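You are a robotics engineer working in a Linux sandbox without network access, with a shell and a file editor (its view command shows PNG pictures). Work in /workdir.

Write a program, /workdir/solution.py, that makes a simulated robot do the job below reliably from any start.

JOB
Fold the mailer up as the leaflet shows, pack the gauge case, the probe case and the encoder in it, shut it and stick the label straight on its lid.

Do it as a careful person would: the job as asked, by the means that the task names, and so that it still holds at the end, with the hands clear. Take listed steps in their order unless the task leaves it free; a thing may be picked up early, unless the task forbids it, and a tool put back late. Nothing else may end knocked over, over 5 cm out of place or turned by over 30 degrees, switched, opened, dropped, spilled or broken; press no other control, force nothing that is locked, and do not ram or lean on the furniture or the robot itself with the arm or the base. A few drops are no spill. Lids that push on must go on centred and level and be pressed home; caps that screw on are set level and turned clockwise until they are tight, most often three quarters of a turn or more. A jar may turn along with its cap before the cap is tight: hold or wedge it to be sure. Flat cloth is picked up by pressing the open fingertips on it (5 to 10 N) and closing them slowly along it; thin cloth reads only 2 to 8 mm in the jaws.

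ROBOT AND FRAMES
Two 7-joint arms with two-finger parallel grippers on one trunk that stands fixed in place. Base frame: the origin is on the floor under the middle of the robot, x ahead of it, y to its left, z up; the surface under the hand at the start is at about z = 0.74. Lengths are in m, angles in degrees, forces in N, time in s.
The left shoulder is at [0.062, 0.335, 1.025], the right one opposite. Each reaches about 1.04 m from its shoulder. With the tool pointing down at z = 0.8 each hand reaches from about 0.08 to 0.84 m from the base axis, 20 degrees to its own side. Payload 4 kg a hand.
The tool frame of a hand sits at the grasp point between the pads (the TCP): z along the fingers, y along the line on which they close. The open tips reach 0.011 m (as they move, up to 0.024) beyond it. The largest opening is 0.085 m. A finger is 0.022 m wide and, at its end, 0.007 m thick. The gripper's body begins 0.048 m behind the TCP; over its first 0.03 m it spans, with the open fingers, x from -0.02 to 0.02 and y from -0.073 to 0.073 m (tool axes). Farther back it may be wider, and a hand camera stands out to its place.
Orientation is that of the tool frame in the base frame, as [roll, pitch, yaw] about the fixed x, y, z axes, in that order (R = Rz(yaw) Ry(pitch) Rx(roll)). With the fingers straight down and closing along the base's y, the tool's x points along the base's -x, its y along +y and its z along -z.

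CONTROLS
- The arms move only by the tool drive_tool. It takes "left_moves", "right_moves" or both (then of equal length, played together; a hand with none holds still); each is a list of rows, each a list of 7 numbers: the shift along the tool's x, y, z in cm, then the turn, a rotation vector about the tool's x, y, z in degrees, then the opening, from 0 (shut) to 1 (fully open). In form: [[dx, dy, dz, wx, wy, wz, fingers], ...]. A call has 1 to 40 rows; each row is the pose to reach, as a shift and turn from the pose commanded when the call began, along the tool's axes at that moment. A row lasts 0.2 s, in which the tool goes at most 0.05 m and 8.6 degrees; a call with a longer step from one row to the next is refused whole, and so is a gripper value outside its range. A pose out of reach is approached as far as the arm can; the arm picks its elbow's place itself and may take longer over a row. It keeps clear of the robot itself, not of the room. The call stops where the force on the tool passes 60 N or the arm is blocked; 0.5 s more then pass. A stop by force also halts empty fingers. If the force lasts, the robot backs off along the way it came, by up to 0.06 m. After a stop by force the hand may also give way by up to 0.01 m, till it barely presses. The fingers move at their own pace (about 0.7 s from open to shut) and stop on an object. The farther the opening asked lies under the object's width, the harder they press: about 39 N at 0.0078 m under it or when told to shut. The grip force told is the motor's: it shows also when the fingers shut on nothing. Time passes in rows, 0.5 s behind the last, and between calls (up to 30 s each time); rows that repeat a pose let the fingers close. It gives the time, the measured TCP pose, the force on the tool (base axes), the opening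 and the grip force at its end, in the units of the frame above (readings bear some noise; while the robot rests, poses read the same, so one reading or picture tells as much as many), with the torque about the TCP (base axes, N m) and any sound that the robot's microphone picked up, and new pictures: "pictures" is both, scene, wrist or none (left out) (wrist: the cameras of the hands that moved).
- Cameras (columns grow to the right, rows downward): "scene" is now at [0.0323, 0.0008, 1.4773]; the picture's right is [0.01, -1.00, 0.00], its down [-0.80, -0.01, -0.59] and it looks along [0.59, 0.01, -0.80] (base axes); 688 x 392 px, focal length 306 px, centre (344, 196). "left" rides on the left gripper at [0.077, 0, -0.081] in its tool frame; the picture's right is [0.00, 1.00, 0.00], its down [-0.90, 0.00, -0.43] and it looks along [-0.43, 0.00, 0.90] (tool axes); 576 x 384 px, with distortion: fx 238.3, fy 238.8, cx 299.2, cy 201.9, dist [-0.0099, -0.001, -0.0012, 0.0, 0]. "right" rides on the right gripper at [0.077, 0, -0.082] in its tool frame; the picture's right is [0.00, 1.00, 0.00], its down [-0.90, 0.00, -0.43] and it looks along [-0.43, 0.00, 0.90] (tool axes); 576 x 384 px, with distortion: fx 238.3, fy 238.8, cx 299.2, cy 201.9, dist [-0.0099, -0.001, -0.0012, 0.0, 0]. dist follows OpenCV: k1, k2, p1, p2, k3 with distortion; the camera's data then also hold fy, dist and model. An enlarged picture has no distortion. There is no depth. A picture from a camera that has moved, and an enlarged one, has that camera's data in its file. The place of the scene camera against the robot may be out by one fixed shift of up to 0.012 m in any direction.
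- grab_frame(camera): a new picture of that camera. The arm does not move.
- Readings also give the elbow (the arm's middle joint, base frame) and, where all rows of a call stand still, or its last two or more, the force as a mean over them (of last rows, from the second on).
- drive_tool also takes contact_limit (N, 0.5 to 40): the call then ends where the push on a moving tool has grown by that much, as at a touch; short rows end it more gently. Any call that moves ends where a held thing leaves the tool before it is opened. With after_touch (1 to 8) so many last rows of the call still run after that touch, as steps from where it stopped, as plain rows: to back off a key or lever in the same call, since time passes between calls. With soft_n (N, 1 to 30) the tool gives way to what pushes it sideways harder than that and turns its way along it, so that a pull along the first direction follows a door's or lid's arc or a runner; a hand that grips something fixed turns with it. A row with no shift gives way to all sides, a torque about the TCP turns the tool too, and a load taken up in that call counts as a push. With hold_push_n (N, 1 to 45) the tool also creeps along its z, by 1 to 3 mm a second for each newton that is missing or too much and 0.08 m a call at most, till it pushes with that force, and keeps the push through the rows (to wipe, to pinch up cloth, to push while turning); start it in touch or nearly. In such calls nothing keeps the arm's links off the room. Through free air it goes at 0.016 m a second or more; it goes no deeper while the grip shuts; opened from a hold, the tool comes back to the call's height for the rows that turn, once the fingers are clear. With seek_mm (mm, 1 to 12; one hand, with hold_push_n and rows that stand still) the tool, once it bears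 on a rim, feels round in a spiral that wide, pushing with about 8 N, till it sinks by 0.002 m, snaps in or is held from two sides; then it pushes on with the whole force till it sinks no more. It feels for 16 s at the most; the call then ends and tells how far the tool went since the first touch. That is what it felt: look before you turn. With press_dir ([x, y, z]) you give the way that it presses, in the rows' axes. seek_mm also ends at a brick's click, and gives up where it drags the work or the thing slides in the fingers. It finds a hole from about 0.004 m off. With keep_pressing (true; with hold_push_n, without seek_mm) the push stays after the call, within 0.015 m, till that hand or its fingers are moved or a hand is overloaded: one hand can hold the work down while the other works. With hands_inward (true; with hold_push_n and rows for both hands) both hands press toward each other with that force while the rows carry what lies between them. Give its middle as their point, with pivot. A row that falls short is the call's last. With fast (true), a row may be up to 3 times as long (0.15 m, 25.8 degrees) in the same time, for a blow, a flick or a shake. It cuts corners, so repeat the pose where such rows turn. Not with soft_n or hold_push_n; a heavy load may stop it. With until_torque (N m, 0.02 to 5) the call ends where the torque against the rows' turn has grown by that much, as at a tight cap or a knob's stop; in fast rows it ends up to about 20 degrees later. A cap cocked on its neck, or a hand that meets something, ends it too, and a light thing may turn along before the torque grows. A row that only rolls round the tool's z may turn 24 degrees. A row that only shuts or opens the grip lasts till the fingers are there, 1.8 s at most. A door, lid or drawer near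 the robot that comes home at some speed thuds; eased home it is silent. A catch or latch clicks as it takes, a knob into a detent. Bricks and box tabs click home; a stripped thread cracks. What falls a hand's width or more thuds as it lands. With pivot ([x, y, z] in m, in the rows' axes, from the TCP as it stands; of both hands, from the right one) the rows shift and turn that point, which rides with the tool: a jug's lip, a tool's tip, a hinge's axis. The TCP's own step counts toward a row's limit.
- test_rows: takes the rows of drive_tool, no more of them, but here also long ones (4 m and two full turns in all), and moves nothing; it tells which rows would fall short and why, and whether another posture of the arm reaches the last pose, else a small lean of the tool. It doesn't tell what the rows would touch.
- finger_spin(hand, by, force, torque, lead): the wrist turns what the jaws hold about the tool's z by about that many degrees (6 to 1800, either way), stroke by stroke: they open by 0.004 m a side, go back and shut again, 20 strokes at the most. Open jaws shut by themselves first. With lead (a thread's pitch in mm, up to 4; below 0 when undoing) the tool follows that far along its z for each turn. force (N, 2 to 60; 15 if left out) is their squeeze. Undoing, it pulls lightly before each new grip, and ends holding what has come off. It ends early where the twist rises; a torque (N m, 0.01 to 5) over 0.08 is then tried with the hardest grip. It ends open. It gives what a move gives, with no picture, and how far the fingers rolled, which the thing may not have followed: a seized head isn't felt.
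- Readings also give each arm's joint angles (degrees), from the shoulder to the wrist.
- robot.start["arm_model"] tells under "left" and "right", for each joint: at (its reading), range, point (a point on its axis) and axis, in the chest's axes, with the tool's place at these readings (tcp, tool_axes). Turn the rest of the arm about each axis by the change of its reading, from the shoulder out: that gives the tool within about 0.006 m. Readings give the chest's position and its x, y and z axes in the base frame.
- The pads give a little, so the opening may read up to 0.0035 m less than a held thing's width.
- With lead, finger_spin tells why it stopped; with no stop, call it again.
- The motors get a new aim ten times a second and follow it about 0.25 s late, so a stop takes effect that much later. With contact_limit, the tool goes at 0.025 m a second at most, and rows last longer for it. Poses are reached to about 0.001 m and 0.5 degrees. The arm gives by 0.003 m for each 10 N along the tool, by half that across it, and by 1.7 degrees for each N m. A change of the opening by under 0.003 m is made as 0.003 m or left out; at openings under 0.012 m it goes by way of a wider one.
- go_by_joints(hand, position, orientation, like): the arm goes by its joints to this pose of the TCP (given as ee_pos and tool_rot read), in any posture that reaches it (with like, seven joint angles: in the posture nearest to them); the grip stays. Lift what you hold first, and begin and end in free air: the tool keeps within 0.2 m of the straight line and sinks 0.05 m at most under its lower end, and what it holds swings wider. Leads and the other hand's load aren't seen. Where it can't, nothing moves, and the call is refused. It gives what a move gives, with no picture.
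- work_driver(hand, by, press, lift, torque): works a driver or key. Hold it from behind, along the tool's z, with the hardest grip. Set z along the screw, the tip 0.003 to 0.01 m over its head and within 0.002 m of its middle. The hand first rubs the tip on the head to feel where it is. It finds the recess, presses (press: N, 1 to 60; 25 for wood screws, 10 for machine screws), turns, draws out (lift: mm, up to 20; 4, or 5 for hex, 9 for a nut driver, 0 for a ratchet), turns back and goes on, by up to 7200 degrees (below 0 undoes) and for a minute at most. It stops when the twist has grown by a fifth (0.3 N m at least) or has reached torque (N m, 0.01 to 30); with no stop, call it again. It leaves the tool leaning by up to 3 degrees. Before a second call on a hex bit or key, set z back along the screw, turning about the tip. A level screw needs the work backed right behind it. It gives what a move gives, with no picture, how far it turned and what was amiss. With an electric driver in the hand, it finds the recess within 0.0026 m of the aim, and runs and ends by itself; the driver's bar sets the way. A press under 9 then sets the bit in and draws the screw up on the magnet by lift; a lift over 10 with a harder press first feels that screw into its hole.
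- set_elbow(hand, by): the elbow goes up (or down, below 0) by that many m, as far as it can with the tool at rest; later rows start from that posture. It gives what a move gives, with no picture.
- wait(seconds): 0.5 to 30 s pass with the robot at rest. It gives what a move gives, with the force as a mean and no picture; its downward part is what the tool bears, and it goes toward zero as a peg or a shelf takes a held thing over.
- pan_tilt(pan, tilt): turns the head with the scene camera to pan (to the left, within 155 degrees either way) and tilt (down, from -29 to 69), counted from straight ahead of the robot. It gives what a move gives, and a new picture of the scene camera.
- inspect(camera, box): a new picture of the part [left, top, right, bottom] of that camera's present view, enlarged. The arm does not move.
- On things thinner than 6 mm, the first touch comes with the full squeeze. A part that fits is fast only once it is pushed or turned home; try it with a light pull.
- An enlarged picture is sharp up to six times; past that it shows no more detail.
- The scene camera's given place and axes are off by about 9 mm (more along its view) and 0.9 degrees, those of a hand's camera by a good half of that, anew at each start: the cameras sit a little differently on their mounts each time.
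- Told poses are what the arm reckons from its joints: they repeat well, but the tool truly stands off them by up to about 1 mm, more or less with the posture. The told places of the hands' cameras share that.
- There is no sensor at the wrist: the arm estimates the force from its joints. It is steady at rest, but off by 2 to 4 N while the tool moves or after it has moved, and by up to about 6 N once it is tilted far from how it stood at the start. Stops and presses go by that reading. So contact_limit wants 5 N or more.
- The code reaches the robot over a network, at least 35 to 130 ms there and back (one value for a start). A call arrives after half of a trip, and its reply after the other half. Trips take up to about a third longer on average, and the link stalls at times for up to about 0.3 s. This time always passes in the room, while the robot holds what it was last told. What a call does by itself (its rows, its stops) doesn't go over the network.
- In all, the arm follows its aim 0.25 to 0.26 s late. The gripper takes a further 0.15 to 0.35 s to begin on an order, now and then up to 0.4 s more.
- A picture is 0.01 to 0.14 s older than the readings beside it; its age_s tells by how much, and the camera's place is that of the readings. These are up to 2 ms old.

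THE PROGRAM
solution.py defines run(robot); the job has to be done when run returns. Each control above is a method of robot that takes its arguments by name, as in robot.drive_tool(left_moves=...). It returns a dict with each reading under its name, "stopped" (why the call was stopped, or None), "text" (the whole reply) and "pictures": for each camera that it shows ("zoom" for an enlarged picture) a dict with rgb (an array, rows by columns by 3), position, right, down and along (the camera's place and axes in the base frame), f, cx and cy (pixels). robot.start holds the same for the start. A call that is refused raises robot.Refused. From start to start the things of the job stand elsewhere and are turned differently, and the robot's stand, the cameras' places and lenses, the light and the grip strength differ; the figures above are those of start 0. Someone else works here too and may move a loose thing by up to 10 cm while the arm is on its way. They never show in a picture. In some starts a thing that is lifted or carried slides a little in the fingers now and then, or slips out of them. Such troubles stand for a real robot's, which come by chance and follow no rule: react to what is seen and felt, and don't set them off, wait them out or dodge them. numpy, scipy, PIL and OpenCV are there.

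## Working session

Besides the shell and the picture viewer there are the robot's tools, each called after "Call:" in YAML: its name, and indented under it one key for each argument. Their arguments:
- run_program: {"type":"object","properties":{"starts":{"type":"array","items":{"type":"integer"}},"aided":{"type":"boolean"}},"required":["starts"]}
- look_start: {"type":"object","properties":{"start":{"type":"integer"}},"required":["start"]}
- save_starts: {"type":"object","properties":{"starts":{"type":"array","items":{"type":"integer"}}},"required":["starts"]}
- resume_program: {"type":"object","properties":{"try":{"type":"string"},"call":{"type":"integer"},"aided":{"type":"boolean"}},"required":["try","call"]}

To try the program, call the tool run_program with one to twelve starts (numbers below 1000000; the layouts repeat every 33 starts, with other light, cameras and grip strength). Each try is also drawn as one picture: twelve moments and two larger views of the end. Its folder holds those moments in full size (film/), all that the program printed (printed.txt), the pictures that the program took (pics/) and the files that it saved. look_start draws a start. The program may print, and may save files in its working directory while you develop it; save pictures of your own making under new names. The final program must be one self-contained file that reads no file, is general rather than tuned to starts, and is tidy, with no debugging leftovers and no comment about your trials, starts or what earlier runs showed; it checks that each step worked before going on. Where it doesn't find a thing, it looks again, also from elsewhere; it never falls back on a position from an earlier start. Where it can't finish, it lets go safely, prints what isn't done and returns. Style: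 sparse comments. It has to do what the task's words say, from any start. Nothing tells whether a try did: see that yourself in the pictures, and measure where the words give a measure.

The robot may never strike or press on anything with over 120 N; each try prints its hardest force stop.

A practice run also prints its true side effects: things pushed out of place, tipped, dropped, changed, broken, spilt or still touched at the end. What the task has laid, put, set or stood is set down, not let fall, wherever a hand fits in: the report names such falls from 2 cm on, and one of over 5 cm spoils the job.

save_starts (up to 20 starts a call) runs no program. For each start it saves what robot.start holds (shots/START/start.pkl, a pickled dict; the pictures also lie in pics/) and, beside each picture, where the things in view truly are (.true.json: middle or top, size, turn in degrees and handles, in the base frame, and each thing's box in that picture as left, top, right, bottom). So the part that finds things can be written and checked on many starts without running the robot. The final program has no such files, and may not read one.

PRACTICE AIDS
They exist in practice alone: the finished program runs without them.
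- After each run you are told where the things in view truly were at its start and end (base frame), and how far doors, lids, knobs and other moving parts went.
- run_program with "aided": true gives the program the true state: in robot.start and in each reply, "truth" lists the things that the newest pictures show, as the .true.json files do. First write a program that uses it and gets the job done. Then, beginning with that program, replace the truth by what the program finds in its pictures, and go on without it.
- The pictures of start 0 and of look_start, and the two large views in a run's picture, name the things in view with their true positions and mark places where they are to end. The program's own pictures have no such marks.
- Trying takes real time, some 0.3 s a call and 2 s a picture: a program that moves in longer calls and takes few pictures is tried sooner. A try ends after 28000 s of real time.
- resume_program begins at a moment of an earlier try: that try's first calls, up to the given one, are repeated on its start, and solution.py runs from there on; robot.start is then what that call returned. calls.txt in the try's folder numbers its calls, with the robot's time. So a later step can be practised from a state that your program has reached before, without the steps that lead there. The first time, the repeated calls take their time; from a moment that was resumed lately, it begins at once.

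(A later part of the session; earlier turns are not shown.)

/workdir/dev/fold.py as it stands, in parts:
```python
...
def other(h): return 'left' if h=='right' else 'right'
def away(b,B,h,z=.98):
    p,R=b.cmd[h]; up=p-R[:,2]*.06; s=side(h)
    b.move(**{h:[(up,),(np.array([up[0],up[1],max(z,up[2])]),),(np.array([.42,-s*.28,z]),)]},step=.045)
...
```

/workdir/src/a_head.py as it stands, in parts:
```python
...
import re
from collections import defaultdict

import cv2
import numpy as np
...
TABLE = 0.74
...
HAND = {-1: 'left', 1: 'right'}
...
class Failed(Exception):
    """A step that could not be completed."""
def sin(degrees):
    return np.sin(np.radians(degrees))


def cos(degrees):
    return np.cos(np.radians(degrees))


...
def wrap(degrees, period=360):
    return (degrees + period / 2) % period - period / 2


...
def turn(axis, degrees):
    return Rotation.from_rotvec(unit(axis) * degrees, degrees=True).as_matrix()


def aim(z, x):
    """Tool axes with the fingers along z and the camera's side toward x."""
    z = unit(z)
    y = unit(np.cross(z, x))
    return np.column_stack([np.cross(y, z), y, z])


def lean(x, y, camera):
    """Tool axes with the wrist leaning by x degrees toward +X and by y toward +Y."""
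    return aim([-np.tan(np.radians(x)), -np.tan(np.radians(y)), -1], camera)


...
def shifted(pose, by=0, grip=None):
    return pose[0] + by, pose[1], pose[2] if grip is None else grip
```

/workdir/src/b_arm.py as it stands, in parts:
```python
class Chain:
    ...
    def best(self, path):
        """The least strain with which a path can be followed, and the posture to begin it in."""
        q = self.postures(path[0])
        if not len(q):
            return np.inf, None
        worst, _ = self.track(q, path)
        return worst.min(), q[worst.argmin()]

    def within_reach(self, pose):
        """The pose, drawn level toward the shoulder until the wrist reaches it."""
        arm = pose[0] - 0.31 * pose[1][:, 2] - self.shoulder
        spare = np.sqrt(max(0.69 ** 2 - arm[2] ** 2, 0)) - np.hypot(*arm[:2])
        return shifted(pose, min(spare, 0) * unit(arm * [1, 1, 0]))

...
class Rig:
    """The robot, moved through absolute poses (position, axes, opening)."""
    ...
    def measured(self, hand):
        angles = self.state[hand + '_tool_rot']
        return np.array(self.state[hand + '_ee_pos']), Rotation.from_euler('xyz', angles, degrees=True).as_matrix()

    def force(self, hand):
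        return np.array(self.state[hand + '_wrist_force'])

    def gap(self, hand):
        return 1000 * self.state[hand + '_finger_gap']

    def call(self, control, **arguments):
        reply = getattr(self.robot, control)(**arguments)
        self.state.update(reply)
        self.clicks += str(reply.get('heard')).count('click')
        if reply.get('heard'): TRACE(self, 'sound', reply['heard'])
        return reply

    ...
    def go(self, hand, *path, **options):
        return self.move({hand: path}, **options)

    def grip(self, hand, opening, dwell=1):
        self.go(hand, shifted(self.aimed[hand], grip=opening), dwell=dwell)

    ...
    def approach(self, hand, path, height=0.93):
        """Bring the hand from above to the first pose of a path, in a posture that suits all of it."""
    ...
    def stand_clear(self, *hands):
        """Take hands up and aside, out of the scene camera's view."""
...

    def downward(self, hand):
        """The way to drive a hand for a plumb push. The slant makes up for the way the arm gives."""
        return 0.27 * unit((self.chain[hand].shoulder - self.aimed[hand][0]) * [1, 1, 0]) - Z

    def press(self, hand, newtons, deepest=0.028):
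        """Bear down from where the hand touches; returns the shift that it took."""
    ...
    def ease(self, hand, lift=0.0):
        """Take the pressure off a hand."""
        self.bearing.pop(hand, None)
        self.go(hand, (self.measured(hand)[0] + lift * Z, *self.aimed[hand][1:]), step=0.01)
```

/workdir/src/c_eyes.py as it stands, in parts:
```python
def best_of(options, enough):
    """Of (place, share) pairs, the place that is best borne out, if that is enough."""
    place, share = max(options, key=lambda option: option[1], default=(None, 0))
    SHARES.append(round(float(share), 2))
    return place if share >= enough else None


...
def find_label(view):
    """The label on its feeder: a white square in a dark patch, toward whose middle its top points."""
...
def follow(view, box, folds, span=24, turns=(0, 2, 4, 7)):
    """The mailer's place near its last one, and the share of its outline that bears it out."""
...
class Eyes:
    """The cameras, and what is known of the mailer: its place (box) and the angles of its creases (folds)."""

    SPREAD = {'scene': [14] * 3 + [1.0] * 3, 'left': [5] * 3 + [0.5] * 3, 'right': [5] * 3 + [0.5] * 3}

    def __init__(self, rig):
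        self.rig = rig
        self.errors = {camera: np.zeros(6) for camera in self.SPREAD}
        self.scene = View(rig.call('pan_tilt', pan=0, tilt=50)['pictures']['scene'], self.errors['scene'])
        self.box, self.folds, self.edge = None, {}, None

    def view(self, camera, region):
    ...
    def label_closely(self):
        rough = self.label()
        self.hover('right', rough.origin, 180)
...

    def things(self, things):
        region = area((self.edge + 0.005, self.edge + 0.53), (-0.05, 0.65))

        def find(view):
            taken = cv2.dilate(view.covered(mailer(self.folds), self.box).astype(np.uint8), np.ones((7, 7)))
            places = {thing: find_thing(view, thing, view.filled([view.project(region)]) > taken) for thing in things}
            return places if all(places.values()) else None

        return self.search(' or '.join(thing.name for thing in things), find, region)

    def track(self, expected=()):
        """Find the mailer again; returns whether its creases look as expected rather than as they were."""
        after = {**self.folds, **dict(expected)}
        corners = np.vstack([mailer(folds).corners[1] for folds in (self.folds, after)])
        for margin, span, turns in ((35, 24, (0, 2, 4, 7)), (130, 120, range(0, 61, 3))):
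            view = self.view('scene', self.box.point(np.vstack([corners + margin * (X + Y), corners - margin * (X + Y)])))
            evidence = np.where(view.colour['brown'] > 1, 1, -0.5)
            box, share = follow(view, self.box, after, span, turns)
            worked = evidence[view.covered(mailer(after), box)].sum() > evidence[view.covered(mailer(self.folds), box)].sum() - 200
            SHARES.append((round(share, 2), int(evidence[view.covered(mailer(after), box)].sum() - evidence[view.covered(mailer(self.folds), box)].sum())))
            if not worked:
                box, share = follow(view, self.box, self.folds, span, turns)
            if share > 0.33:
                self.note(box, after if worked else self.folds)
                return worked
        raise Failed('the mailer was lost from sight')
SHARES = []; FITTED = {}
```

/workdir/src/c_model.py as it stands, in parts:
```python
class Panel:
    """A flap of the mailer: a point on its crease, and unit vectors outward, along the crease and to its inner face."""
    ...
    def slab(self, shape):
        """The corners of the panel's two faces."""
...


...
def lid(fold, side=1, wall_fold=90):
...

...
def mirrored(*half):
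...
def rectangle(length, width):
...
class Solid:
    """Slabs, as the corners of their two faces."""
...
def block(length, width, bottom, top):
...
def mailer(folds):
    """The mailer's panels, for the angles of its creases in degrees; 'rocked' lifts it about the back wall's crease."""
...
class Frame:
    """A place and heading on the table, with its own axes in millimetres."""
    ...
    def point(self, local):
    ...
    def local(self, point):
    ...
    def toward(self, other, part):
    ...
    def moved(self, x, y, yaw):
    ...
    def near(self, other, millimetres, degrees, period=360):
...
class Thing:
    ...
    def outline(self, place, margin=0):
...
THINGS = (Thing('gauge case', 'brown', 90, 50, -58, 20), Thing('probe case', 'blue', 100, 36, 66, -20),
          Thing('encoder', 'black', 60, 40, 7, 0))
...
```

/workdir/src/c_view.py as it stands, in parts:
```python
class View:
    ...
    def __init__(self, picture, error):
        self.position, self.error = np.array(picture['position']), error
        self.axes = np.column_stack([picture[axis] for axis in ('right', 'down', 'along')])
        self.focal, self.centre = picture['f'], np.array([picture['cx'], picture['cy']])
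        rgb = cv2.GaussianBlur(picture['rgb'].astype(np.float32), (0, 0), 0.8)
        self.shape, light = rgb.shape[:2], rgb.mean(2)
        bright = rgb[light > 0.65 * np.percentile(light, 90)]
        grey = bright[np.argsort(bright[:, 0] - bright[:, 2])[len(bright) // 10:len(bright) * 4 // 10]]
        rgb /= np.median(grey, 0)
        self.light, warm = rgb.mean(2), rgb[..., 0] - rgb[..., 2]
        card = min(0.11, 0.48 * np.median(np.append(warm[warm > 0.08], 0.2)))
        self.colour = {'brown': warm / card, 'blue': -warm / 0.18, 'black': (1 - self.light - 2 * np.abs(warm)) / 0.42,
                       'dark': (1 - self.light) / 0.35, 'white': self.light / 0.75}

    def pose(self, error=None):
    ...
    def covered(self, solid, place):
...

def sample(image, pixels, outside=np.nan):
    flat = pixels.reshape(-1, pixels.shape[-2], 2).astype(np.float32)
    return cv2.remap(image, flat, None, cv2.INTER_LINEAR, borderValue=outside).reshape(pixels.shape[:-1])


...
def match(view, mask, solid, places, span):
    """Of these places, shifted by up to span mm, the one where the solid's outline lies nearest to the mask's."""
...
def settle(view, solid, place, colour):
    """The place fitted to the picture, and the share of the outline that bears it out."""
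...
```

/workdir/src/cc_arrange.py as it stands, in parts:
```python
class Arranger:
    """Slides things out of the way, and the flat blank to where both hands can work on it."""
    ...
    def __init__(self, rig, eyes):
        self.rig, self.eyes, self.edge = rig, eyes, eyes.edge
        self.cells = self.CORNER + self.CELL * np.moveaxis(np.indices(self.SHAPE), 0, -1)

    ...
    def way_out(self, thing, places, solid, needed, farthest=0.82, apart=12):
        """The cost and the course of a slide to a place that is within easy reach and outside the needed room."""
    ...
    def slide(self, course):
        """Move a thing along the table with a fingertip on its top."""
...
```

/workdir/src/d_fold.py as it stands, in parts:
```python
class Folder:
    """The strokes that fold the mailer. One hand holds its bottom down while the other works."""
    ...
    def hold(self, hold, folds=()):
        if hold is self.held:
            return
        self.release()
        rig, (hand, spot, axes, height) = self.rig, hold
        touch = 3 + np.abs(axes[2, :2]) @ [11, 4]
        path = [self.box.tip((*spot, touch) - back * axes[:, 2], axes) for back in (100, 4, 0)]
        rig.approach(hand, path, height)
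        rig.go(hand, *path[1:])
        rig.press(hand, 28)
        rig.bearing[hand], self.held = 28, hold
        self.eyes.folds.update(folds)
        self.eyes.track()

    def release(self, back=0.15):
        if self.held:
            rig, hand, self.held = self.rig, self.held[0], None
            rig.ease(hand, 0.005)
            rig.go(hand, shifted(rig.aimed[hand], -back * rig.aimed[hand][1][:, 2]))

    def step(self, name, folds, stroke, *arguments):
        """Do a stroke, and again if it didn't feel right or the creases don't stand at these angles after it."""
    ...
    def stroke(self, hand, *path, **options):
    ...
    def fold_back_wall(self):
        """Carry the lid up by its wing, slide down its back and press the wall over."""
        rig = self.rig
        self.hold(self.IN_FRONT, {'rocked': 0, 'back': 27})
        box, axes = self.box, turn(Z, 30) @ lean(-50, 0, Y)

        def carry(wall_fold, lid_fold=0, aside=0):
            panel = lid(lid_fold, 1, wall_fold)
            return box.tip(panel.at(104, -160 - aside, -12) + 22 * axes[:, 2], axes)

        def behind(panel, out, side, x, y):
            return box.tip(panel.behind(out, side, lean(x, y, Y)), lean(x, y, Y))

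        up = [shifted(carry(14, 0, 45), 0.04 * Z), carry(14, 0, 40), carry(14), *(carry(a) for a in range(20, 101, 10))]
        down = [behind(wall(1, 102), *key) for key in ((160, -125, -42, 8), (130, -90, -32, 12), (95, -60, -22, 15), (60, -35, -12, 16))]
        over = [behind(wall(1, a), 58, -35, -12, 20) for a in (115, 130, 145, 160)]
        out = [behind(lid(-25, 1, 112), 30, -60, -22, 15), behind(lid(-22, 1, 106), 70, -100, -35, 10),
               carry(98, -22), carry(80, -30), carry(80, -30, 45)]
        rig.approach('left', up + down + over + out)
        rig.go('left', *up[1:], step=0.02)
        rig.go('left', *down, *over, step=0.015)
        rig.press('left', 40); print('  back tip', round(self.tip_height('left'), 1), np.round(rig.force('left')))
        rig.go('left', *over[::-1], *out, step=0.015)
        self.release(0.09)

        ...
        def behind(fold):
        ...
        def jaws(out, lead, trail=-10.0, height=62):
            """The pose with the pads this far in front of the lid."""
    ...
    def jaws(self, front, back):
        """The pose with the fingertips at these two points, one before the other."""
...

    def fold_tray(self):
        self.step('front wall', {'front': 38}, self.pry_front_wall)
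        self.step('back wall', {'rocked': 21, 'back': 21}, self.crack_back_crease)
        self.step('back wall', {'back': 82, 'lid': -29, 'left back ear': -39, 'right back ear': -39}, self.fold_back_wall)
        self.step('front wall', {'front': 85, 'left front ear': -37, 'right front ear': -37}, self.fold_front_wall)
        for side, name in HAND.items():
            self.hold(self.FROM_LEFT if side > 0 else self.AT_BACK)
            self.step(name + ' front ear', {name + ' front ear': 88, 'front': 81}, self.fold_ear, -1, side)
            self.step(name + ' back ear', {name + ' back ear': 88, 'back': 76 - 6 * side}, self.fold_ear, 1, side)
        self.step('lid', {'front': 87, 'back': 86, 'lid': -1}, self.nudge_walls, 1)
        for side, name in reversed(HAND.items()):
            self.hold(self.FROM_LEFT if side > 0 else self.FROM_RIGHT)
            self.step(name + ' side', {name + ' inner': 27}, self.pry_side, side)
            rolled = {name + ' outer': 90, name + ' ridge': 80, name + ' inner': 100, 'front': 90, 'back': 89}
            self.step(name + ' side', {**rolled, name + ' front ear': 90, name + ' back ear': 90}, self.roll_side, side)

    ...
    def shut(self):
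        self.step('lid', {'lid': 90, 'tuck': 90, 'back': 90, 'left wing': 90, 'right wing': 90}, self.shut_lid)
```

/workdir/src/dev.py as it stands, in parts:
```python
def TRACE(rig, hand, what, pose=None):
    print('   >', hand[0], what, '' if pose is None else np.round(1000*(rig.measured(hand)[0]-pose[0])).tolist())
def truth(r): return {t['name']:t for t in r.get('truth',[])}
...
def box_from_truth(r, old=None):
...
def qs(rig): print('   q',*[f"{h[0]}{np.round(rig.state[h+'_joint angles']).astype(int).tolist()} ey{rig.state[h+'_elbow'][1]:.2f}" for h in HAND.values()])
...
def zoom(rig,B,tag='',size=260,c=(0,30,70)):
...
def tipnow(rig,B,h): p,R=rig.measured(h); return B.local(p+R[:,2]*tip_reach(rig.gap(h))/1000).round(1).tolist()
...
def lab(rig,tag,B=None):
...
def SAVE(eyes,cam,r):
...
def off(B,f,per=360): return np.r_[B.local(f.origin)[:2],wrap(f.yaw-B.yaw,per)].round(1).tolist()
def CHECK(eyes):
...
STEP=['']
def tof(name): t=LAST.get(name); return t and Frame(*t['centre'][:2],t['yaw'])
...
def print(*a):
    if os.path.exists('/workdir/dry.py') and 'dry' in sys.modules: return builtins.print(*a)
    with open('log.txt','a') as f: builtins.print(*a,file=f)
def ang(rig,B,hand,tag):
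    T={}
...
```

```bash
cd /workdir/src && cp -r ../src /tmp/src_063 && python3 - <<'E'
import re
def sub(f,a,b,n=1):
    s=open(f).read(); assert s.count(a)>=1,(f,a); open(f,'w').write(s.replace(a,b) if n==0 else s.replace(a,b,n))
# dev markers
for f in ('b_arm.py','c_eyes.py','cc_arrange.py','d_fold.py'):
    out=[]
    for l in open(f).read().split('\n'):
        if '; print(' in l:
            a,b=l.split('; print(',1); ind=re.match(' *',l).group(); out+= [a, ind+'print('+b+'  # dev']; continue
        if re.match(r' *(TRACE\(|CHECK\(|SAVE\(|SHARES|FITTED|STEP\[|print\(|if reply.get\(.heard)',l): l+='  # dev'
        out.append(l)
    open(f,'w').write('\n'.join(out))
sub('dev.py',"np.round(1000*(rig.measured(hand)[0]-pose[0])).tolist())","(np.round(1000*(rig.measured(hand)[0]-pose[0])).tolist(), np.round(rig.force(hand)).tolist()))")
sub('dev.py',"print('   >', hand[0], what, ","print('   >', hand[0], what.replace('the commanded pose','|').split('; |')[0].replace('the force on the tool changed by as much as was asked','CONTACT') if isinstance(what,str) else what, ")
sub('c_eyes.py',"'left': [5] * 3 + [0.5] * 3, 'right': [5] * 3 + [0.5] * 3}","'left': [5, 5, 9] + [0.5] * 3, 'right': [5, 5, 9] + [0.5] * 3}")
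sub('c_view.py',"""'dark': (1 - self.light) / 0.35, 'white': self.light / 0.75}
""","""'dark': (1 - self.light) / 0.35, 'white': self.light / 0.75, 'plain': 2 - warm / card}
        self.saturation = warm / np.maximum(self.light, 0.05)
""")
sub('c_eyes.py',"""    def track(self, expected=()):""","""    def carried(self, thing, place, height):
        \"\"\"The place of a thing in the left hand, which should be at this place and height.\"\"\"
        view = self.view('left', place.point(block(thing.length + 100, thing.width + 120, 0, height).corners[1]))
        return best_of([settle(view, block(thing.length, thing.width, height, height + thing.HEIGHT), place, thing.colour)], 0.3)

    def contents(self):
        \"\"\"How many cm2 inside the open mailer show something other than card.\"\"\"
        view, inside = self.view('scene', self.box.point(mailer(self.folds).corners[1] * 1.3)), block(200, 124, 0, 17)
        relative = view.saturation / np.median(view.saturation[view.covered(mailer(self.folds), self.box)])
        return 280 * (np.abs(relative - 1) > 0.6)[view.covered(inside, self.box)].mean()

    def lid_angle(self):
        \"\"\"How far the lid is down, seen from the side by the left hand.\"\"\"
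        self.rig.approach('left', [self.box.tip((-107, 0, 208), lean(-35, 0, -X))], 0.98)
        view = self.view('left', self.box.point(block(330, 230, 0, 160).corners.reshape(-1, 3)))
        box, _ = follow(view, self.box, self.folds)
        SHARES.append((round(_, 2), off(self.box, box), [int(view.evidence(mailer({**self.folds, 'lid': angle}), box)) for angle in (90, 82, 70, 50)]))  # dev
        return max((90, 82, 70, 50), key=lambda angle: view.evidence(mailer({**self.folds, 'lid': angle}), box))

    def label_on_lid(self, place, slope=0):
        \"\"\"The place of the label, seen by the left hand; with a slope, only its far edge lies on the lid.\"\"\"
        self.rig.approach('left', [place.tip((0, 20, 175), lean(-22, 0, -X))], 0.95)
        length = 200 / 3 if slope else 100
        solid = Solid([Panel(np.array([0, 50, 76.0]), turn(X, -slope) @ -Y, X, 0 * Z).slab(mirrored((0, 50), (length, 50)))])
        view = self.view('left', place.point(block(260, 260, 76, 76).corners[1]))
        found = match(view, view.colour['plain'] > 1, solid, [place.moved(0, 0, turned) for turned in range(-16, 17, 4)], 16)
        return best_of([settle(view, solid, found, 'plain')], 0.35)

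    def track(self, expected=()):""")
sub('c_eyes.py',"""            evidence = np.where(view.colour['brown'] > 1, 1, -0.5)
""","")
sub('c_eyes.py',"evidence[view.covered(mailer(after), box)].sum()","view.evidence(mailer(after), box)",0)
sub('c_eyes.py',"evidence[view.covered(mailer(self.folds), box)].sum()","view.evidence(mailer(self.folds), box)",0)
sub('c_view.py',"""

def sample(""","""
    def evidence(self, solid, place):
        \"\"\"How much the picture speaks for card in this shape.\"\"\"
        return np.where(self.colour['brown'] > 1, 1, -0.5)[self.covered(solid, place)].sum()


def sample(""")
# hold: again if the mailer has moved
sub('d_fold.py',"""        self.release()
        rig, (hand, spot, axes, height) = self.rig, hold
        touch = 3 + np.abs(axes[2, :2]) @ [11, 4]
        path = [self.box.tip((*spot, touch) - back * axes[:, 2], axes) for back in (100, 4, 0)]
        rig.approach(hand, path, height)
        rig.go(hand, *path[1:])
        rig.press(hand, 28)
        rig.bearing[hand], self.held = 28, hold
        self.eyes.folds.update(folds)
        self.eyes.track()
""","""        rig, (hand, spot, axes, height) = self.rig, hold
        touch = 3 + np.abs(axes[2, :2]) @ [11, 4]
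        for _ in range(3):
            self.release()
            box = self.box
            path = [box.tip((*spot, touch) - back * axes[:, 2], axes) for back in (100, 4, 0)]
            rig.approach(hand, path, height)
            rig.go(hand, *path[1:])
            rig.press(hand, 28)
            rig.bearing[hand], self.held = 28, hold
            self.eyes.folds.update(folds)
            self.eyes.track()
            if self.box.near(box, 18, 6) and rig.force(hand)[2] > 18:
                return
            print('RETRY hold')  # dev
        raise Failed('the mailer could not be held down')
""")
sub('d_fold.py',"""        self.step('lid', {'lid': 90, 'tuck': 90, 'back': 90, 'left wing': 90, 'right wing': 90}, self.shut_lid)
""","""        self.step('lid', {'lid': 90, 'tuck': 90, 'back': 90, 'left wing': 90, 'right wing': 90}, self.shut_lid)
        self.rig.stand_clear('right')
        for _ in range(3):
            angle = self.eyes.lid_angle()
            print('  lid angle', angle, SHARES)  # dev
            if angle == 90:
                return
            self.press_lid(angle)
        raise Failed('the lid does not stay shut')
""")
sub('d_fold.py',"""    def fold_tray(self):""","""    def press_lid(self, angle):
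        rig, axes = self.rig, lean(-22, 0, -X)
        path = [self.box.tip(lid(fold).behind(100, 0, axes), axes) for fold in np.linspace(angle - 25, 90, 6)]
        rig.approach('left', path, 0.98)
        self.stroke('left', *path)
        rig.press('left', 15, 0.012)
        rig.go('left', path[0])

    def fold_tray(self):""")
E
cat > f_pack.py <<'E'


class Packer:
    """Puts the things into the mailer with the left hand."""

    LEAN, LOW = 15, 28
    ROOM = [(0, -150), (-215, -150), (-215, 600), (0, 600)]

    def __init__(self, rig, eyes, arranger):
        self.rig, self.eyes, self.arranger = rig, eyes, arranger

    @property
    def box(self):
        return self.eyes.box

    @property
    def gate(self):
        """The place beside the mailer from which things are lifted into it."""
        return self.box.moved(-240, 0, 0)

    def holding(self, frame, gap, at=(0, 0, 0), turned=np.eye(3)):
        """The pose that holds a thing which lies along the frame's Y, with the middle of its underside here."""
        return frame.tip(at + turned @ (0, 0, 7), turned @ lean(0, -self.LEAN, -Y), gap)

    def gripping(self, thing, *where):
        return shifted(self.holding(where[0], thing.width, *where[1:]), grip=(thing.width - 8) / 85)

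    def grasp(self, thing, frame):
        return [self.holding(frame, thing.width + 28, at) for at in ((0, -12, 45), (0, 0, 0))]

    def carry(self, thing, frame):
        """The way, low over the table, to the gate."""
        twist = wrap(frame.yaw - self.gate.yaw - 70) + 70
        frames = [Frame(*frame.toward(self.gate, t).origin[:2], frame.yaw - t * twist) for t in np.linspace(0, 1, 5)]
        return [self.gripping(thing, frame, (0, 0, self.LOW)) for frame in frames]

    def entry(self, thing, ahead=0):
        """The way in under the tuck flap and down to its place, for a thing that lies this far ahead in the jaws."""
        rests = 3.5 + thing.width / 2 * abs(sin(thing.tilt))
        keys = [(-200, -40, 100, 4, 0), (-110, -52, 112, 8, 0), (0, -50, 112, 12, 0), (0, -8, 98, 12, 0), (0, 0, 72, 12, 0),
                (thing.slot * 0.3, 2, 45, 6, 0.6), (thing.slot * 0.9, 3, rests + 14, 0, 1), (thing.slot, 3, rests, 0, 1)]
        return [self.gripping(thing, self.box, (x, y - ahead, z), turn(Y, tilt * thing.tilt) @ turn(X, pitch)) for x, y, z, pitch, tilt in keys]

    def choose_end(self, thing, places):
        """The frame in which to take a thing, or None if it has to be slid to a better place first."""
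        place, cover, chain = places[thing], self.arranger.cover, self.rig.chain['left']
        others = cover([other.outline(places[other]) for other in places if other is not thing])
        if ((cover([place.point(rectangle(40, thing.width + 60))]) & others).any()
                or (cover([thing.outline(place)]) & cover([self.box.point(self.ROOM)])).any()):
            return None
        frames = [Frame(*place.origin[:2], place.yaw + turned) for turned in (-90, 90)]
        frames = [frame for frame in frames if frame.point((0, -135))[1] < max(0.47, place.origin[1] + 0.05)]
        costs = [chain.best([*self.grasp(thing, frame), *self.carry(thing, frame), *self.entry(thing)])[0] for frame in frames]
        TRACE(self.rig, 'left', np.round(costs, 1))  # dev
        return frames[np.argmin(costs)] if min(costs) < 5 else None

    def held(self, thing):
        return abs(self.rig.gap('left') - thing.width) < 4

    def take(self, thing, frame):
        """Bring a thing to the gate; returns how far ahead it lies in the jaws, or None if it isn't held well."""
        rig, (above, around), way = self.rig, self.grasp(thing, frame), self.carry(thing, frame)
        rig.approach('left', [above, around, *way, *self.entry(thing)], 0.90)
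        if not rig.go('left', around, step=0.015, contact_limit=14):
            rig.go('left', self.gripping(thing, frame), dwell=4)
            TRACE(rig, 'left', f"gap {rig.gap('left')}")  # dev
            if self.held(thing):
                rig.go('left', *way, step=0.02)
                seen = self.held(thing) and self.eyes.carried(thing, self.gate.moved(0, 0, 90), self.LOW)
                print('  carried', rig.gap('left'), seen and off(self.gate, seen), SHARES[-1:], inframe(self.gate, thing.name))  # dev
                if seen and self.gate.moved(0, 0, 90).near(seen, 12, 8):
                    return self.gate.local(seen.origin)[1]
                rig.go('left', self.gripping(thing, self.gate), step=0.01, contact_limit=8)
        rig.grip('left', min(1.0, max(thing.width + 28, rig.gap('left') + 10) / 85), 3)
        return None

    def stow(self, thing, ahead):
        rig, way, loose = self.rig, self.entry(thing, ahead), (thing.width + 7) / 85
        rig.go('left', *way[:3], step=0.025)
        rig.go('left', *way[3:], step=0.012, contact_limit=14)
        print('   stow', np.round(rig.force('left')), tipnow(rig, self.box, 'left'), rig.gap('left'))  # dev
        rig.grip('left', loose, 3)
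        rig.go('left', shifted(way[-2], 0.004 * Z, loose), step=0.008)
        rig.go('left', *(shifted(pose, grip=loose) for pose in way[-3::-1]), step=0.025)

    def pack(self):
        self.rig.stand_clear()
        for number, thing in enumerate(THINGS):
            self.eyes.track()
            before = self.eyes.contents()
            for _ in range(7):
                places = self.eyes.things(THINGS[number:])
                print('  thing', tof(thing.name) and off(tof(thing.name), places[thing], 180), places[thing].origin[:2].round(3))  # dev
                frame = self.choose_end(thing, places)
                if frame is None:
                    self.arranger.slide(self.arranger.way_out(thing, places, [], [self.box.point(self.ROOM)], 0.62, 35)[1])
                elif (ahead := self.take(thing, frame)) is not None:
                    self.stow(thing, ahead)
                self.rig.stand_clear('left')
                if self.eyes.contents() > before + 9:
                    print('  packed', round(before), round(self.eyes.contents()), inframe(self.box, thing.name))  # dev
                    break
            else:
                raise Failed(f'the {thing.name} could not be packed')
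        self.eyes.track()
E
cat > e_label.py <<'E'


class Labeller:
    """Peels the label off its feeder by the front right corner and sticks it on the lid."""

    THIRD = 100 / 3
    ON_FEEDER, ON_LID = 75 * Z, 76 * Z

    def __init__(self, rig, eyes):
        self.rig, self.eyes = rig, eyes
        self.skew, self.camera = 0, 1

    @property
    def goal(self):
        """The label's place on the lid, as the leaflet shows it."""
        return self.eyes.box.moved(20, 0, 0)

    def pinch(self, frame, middle, bend, roll=0, gap=0.0, back=0, clear=0):
        """The pose that holds the corner bent up, its fold line placed as for a label with this middle."""
        along = np.array([-sin(self.skew), cos(self.skew), 0])
        tip = np.array([5.5 + 11 * cos(self.skew), -10.5 - 11 * sin(self.skew), gap / 2 - clear]) - back * along
        R = turn(Y, -roll) @ turn(X, -bend)
        return frame.tip(middle + (X - Y) * self.THIRD / 2 + R @ tip, R @ aim(along, self.camera * np.cross(along, Z)), gap)

    def peeling(self, label, bend):
        wide = min(85, 9 + (23 * sin(bend) + 6) / cos(bend))

        def scoop(risen, **options):
            lag = np.array([0, cos(bend) - cos(risen), sin(risen) - sin(bend)]) * self.THIRD
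            return self.pinch(label, self.ON_FEEDER + lag, bend, gap=wide, **options)

        entry = [scoop(0, back=60, clear=7), scoop(0, clear=7)]
        take = [*(scoop(risen) for risen in np.linspace(0, bend, 6)),
                *(self.pinch(label, self.ON_FEEDER, bend, gap=gap) for gap in np.arange(0, wide - 4, 8)[::-1])]
        peel = [self.pinch(label, self.ON_FEEDER + (0, y, z), bend, roll) for y, z, roll in
                ((0, 1, 10), (0, 3, 20), (1, 12, 20), (5, 30, 15), (5, 60, 5), (0, 110, 0))]
        return entry, take, peel

    def sink(self, place, slope, above=0, **options):
        """The pose in which the label slopes down to the lid, with its far edge where it is to stay."""
        return self.pinch(place, self.ON_LID + 2 * self.THIRD * np.array([0, 1 - cos(slope), sin(slope)]) + above * Z, 45, **options)

    def transfer(self, lifted):
        chain = self.rig.chain['right']
        return [lifted, *(chain.within_reach(shifted(pose, (0.97 - pose[0][2]) * Z)) for pose in (lifted, self.sink(self.goal, 45)))]

    def choose_grip(self, label):
        """Settle how to hold the corner; returns its bend and the way on to the lid, if one posture serves for both."""
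        chain, options = self.rig.chain['right'], []
        for bend, self.skew in ((45, 0), (58, 0), (45, 30), (58, 30), (70, 0), (70, 30)):
            for self.camera in (1, -1):
                entry, take, peel = self.peeling(label, bend)
                taking, laying = [*entry, take[-1], peel[1], peel[-1]], [self.sink(self.goal, 45), self.sink(self.goal, 0)]
                onward, steep = self.transfer(peel[-1]) + laying, (bend - 45) / 15
                options += [(chain.best(taking + onward)[0] + steep, self.skew, self.camera, bend, onward),
                            (max(chain.best(taking)[0], chain.best(laying)[0]) + steep + 3, self.skew, self.camera, bend, [])]
            if min(option[0] for option in options) < 1.5:
                break
        cost, self.skew, self.camera, bend, onward = min(options, key=lambda option: option[0])
        TRACE(self.rig, 'right', (round(cost, 1), self.skew, self.camera, bend, len(onward)))  # dev
        return bend, onward

    def peel(self, label):
        rig = self.rig
        bend, onward = self.choose_grip(label)
        entry, take, peel = self.peeling(label, bend)
        rig.approach('right', entry + take + peel + onward, 0.92)
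        if rig.go('right', entry[1], step=0.015, contact_limit=14):
            return rig.go('right', entry[0])
        lab(rig, 'in', label)  # dev
        rig.go('right', *take[:6], step=0.005)
        rig.go('right', *take[6:], dwell=4)
        lab(rig, 'shut', label)  # dev
        rig.go('right', *peel, step=0.008, swing=4)
        lab(rig, 'peeled', label)  # dev

    def take(self):
        """Peel the label and bring it over the lid, till the feeder is seen to be bare."""
        for _ in range(4):
            label = self.eyes.label_closely()
            print('label', tof('label') and off(tof('label'), label))  # dev
            self.peel(label)
            self.rig.approach('right', [self.sink(self.goal, 45, 30), self.sink(self.goal, 45), self.sink(self.goal, 0)], 0.97)
            if not self.eyes.label_at(label):
                return
            print('RETRY label')  # dev
            self.rig.stand_clear('right')
        raise Failed('the label could not be peeled off')

    def lay(self):
        """Lower the label onto the lid and true it up; returns the place that the hand works to."""
        rig, goal, place = self.rig, self.goal, self.goal
        rig.go('right', self.sink(place, 45, 5), *(self.sink(place, slope) for slope in (45, 36, 27, 18)), step=0.006)
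        for _ in range(4):
            seen = self.eyes.label_on_lid(goal, 18)
            print('  sloping', seen and off(goal, seen), SHARES[-1:], inframe(goal, 'label'))  # dev
            if seen is None:
                raise Failed('the label was lost on the way')
            if seen.near(goal, 2.5, 1):
                break
            place = goal.moved(*seen.local(place.origin)[:2], wrap(place.yaw - seen.yaw))
            rig.go('right', self.sink(place, 18), step=0.003, swing=2)
        rig.go('right', self.sink(place, 9), self.sink(place, 1), step=0.006)
        return place

    def rub_down(self, spots):
        rig, axes = self.rig, lean(-22, 0, -X)
        for x, y in spots:
            touch = self.goal.tip(self.ON_LID + (self.THIRD * x + 10, self.THIRD * y, 4), axes)
            rig.go('left', shifted(rig.aimed['left'], 0.018 * Z), shifted(touch, 0.012 * Z), touch, step=0.012)
            rig.press('left', 10, 0.014)

    def stick(self):
        rig, place = self.rig, self.lay()
        lab(rig, 'laid', self.goal)  # dev
        self.rub_down([(0, 1), (-1, 1), (-1, 0), (-1, -1), (0, 0)])
        rig.go('right', *(self.sink(place, 1, gap=gap) for gap in (6, 12, 18)), dwell=3)
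        rig.go('right', self.sink(place, 1, gap=18, back=35), step=0.005)
        rig.go('right', shifted(self.sink(place, 1, gap=18, back=60), place.axes @ (0.15, 0, 0.06)))
        self.rub_down([(1, 1), (1, 0), (0, -1), (1, -1)])
        rig.go('left', shifted(rig.aimed['left'], 0.02 * Z), step=0.008)
        rig.stand_clear()
        self.eyes.track()
        seen = self.eyes.label_on_lid(self.goal)
        print('  stuck', seen and off(self.goal, seen), SHARES[-1:], inframe(box_from_truth(LAST['r']) or self.goal, 'label'))  # dev
        rig.stand_clear()
        if seen is None or not seen.near(self.goal, 15, 5):
            raise Failed('the label does not lie straight in its place')
E
cat > g_run.py <<'E'


def let_go(rig):
    """Set down whatever is held, and take the hands away."""
    for hand in HAND.values():
        rig.ease(hand)
        if rig.gap(hand) > 20 and rig.state[hand + '_grip_force'] > 10:
            rig.go(hand, shifted(rig.aimed[hand], (TABLE + 0.02 - rig.aimed[hand][0][2]) * Z), step=0.01, contact_limit=8)
        rig.grip(hand, min(1.0, (rig.gap(hand) + 15) / 85), 4)
        rig.go(hand, shifted(rig.aimed[hand], -0.1 * rig.aimed[hand][1][:, 2]), step=0.01, contact_limit=15)
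    rig.stand_clear()


def run(robot):
    rig = Rig(robot)
    eyes = Eyes(rig)
    arranger, folder, labeller = Arranger(rig, eyes), Folder(rig, eyes), Labeller(rig, eyes)
    steps = [('lay the blank ready', (rig.get_ready, eyes.calibrate, arranger.prepare)),
             ('fold the mailer', (folder.fold_tray, folder.fold_lid)),
             ('pack the three things', (Packer(rig, eyes, arranger).pack,)),
             ('shut the lid', (folder.shut,)),
             ('stick the label on', (labeller.take, labeller.stick))]
    for number, (_, parts) in enumerate(steps):
        try:
            for part in parts:
                part()
        except (Failed, robot.Refused) as trouble:
            FAILED(rig, eyes, trouble)  # dev
            print(f'Stopped: {trouble}. Not done: {", ".join(name for name, _ in steps[number:])}.')
            with suppress(Failed, robot.Refused):
                let_go(rig)
            return
    print('The mailer is folded, packed, shut and labelled.')
E
python3 - <<'E'
def sub(f,a,b,n=1):
    s=open(f).read(); assert s.count(a)>=1,(f,a); open(f,'w').write(s.replace(a,b) if n==0 else s.replace(a,b,n))
sub('a_head.py',"from collections import defaultdict\n","from collections import defaultdict\nfrom contextlib import suppress\n")
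sub('cc_arrange.py',"self.rig, self.eyes, self.edge = rig, eyes, eyes.edge","self.rig, self.eyes = rig, eyes")
sub('cc_arrange.py',"self.edge","self.eyes.edge",0)
sub('b_arm.py',"    def downward(self, hand):","""    def get_ready(self):
        \"\"\"Bring the left elbow in, away from the room's wall, and the hands out of the view.\"\"\"
        if self.state['left_elbow'][1] > 0.39:
            self.call('set_elbow', hand='left', by=0.2)
        self.stand_clear()

    def downward(self, hand):""")
sub('c_eyes.py',"""    def things(self, things):""","""    def label_at(self, place):
        \"\"\"Whether the label still lies on its feeder.\"\"\"
        return find_label(self.view('scene', place.point(block(450, 450, 0, 80).corners.reshape(-1, 3)))) is not None

    def things(self, things):""")
open('dev.py','a').write('''
def inframe(B,name):
    t=LAST.get(name); return t and (B.local(t['centre']).round(1).tolist(),round(wrap(t['yaw']-B.yaw,180),1),t['tilt'])
def FAILED(rig,eyes,e):
    import traceback; print('FAILED',[f.name for f in traceback.extract_tb(e.__traceback__)]); qs(rig)
    if eyes.box: zoom(rig,eyes.box,'failed',260)
''')
sub('dev.py',"    with open('log.txt','a') as f: builtins.print(*a,file=f)","    with open('log.txt','a') as f: builtins.print(*a,file=f)\n    if a and str(a[0]).startswith(('Stopped','The mailer','RETRY')): builtins.print(*a)")
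E
cat > mk.sh <<'E'
#!/bin/bash
# mk.sh [final | extra.py] : build solution.py (with logging unless final)
cd /workdir/src
A="a_head.py b_arm.py c_model.py c_view.py c_eyes.py"; B="cc_arrange.py d_fold.py f_pack.py e_label.py g_run.py"
if [ "$1" = final ]; then cat $A $B | grep -v '# dev$' > /workdir/solution.py; else cat $A dev.py $B "$@" > /workdir/solution.py; fi
python3 -m py_compile /workdir/solution.py
E
./mk.sh final && grep -n "TRACE\|SHARES\|SAVE\|CHECK\|FITTED\|STEP\|truth\|print(" ../solution.py; python3 -m pyflakes ../solution.py 2>&1 | head; ./mk.sh
```

```text
1579:            print(f'Stopped: {trouble}. Not done: {", ".join(name for name, _ in steps[number:])}.')
1583:    print('The mailer is folded, packed, shut and labelled.')
python3.13: No module named pyflakes
```

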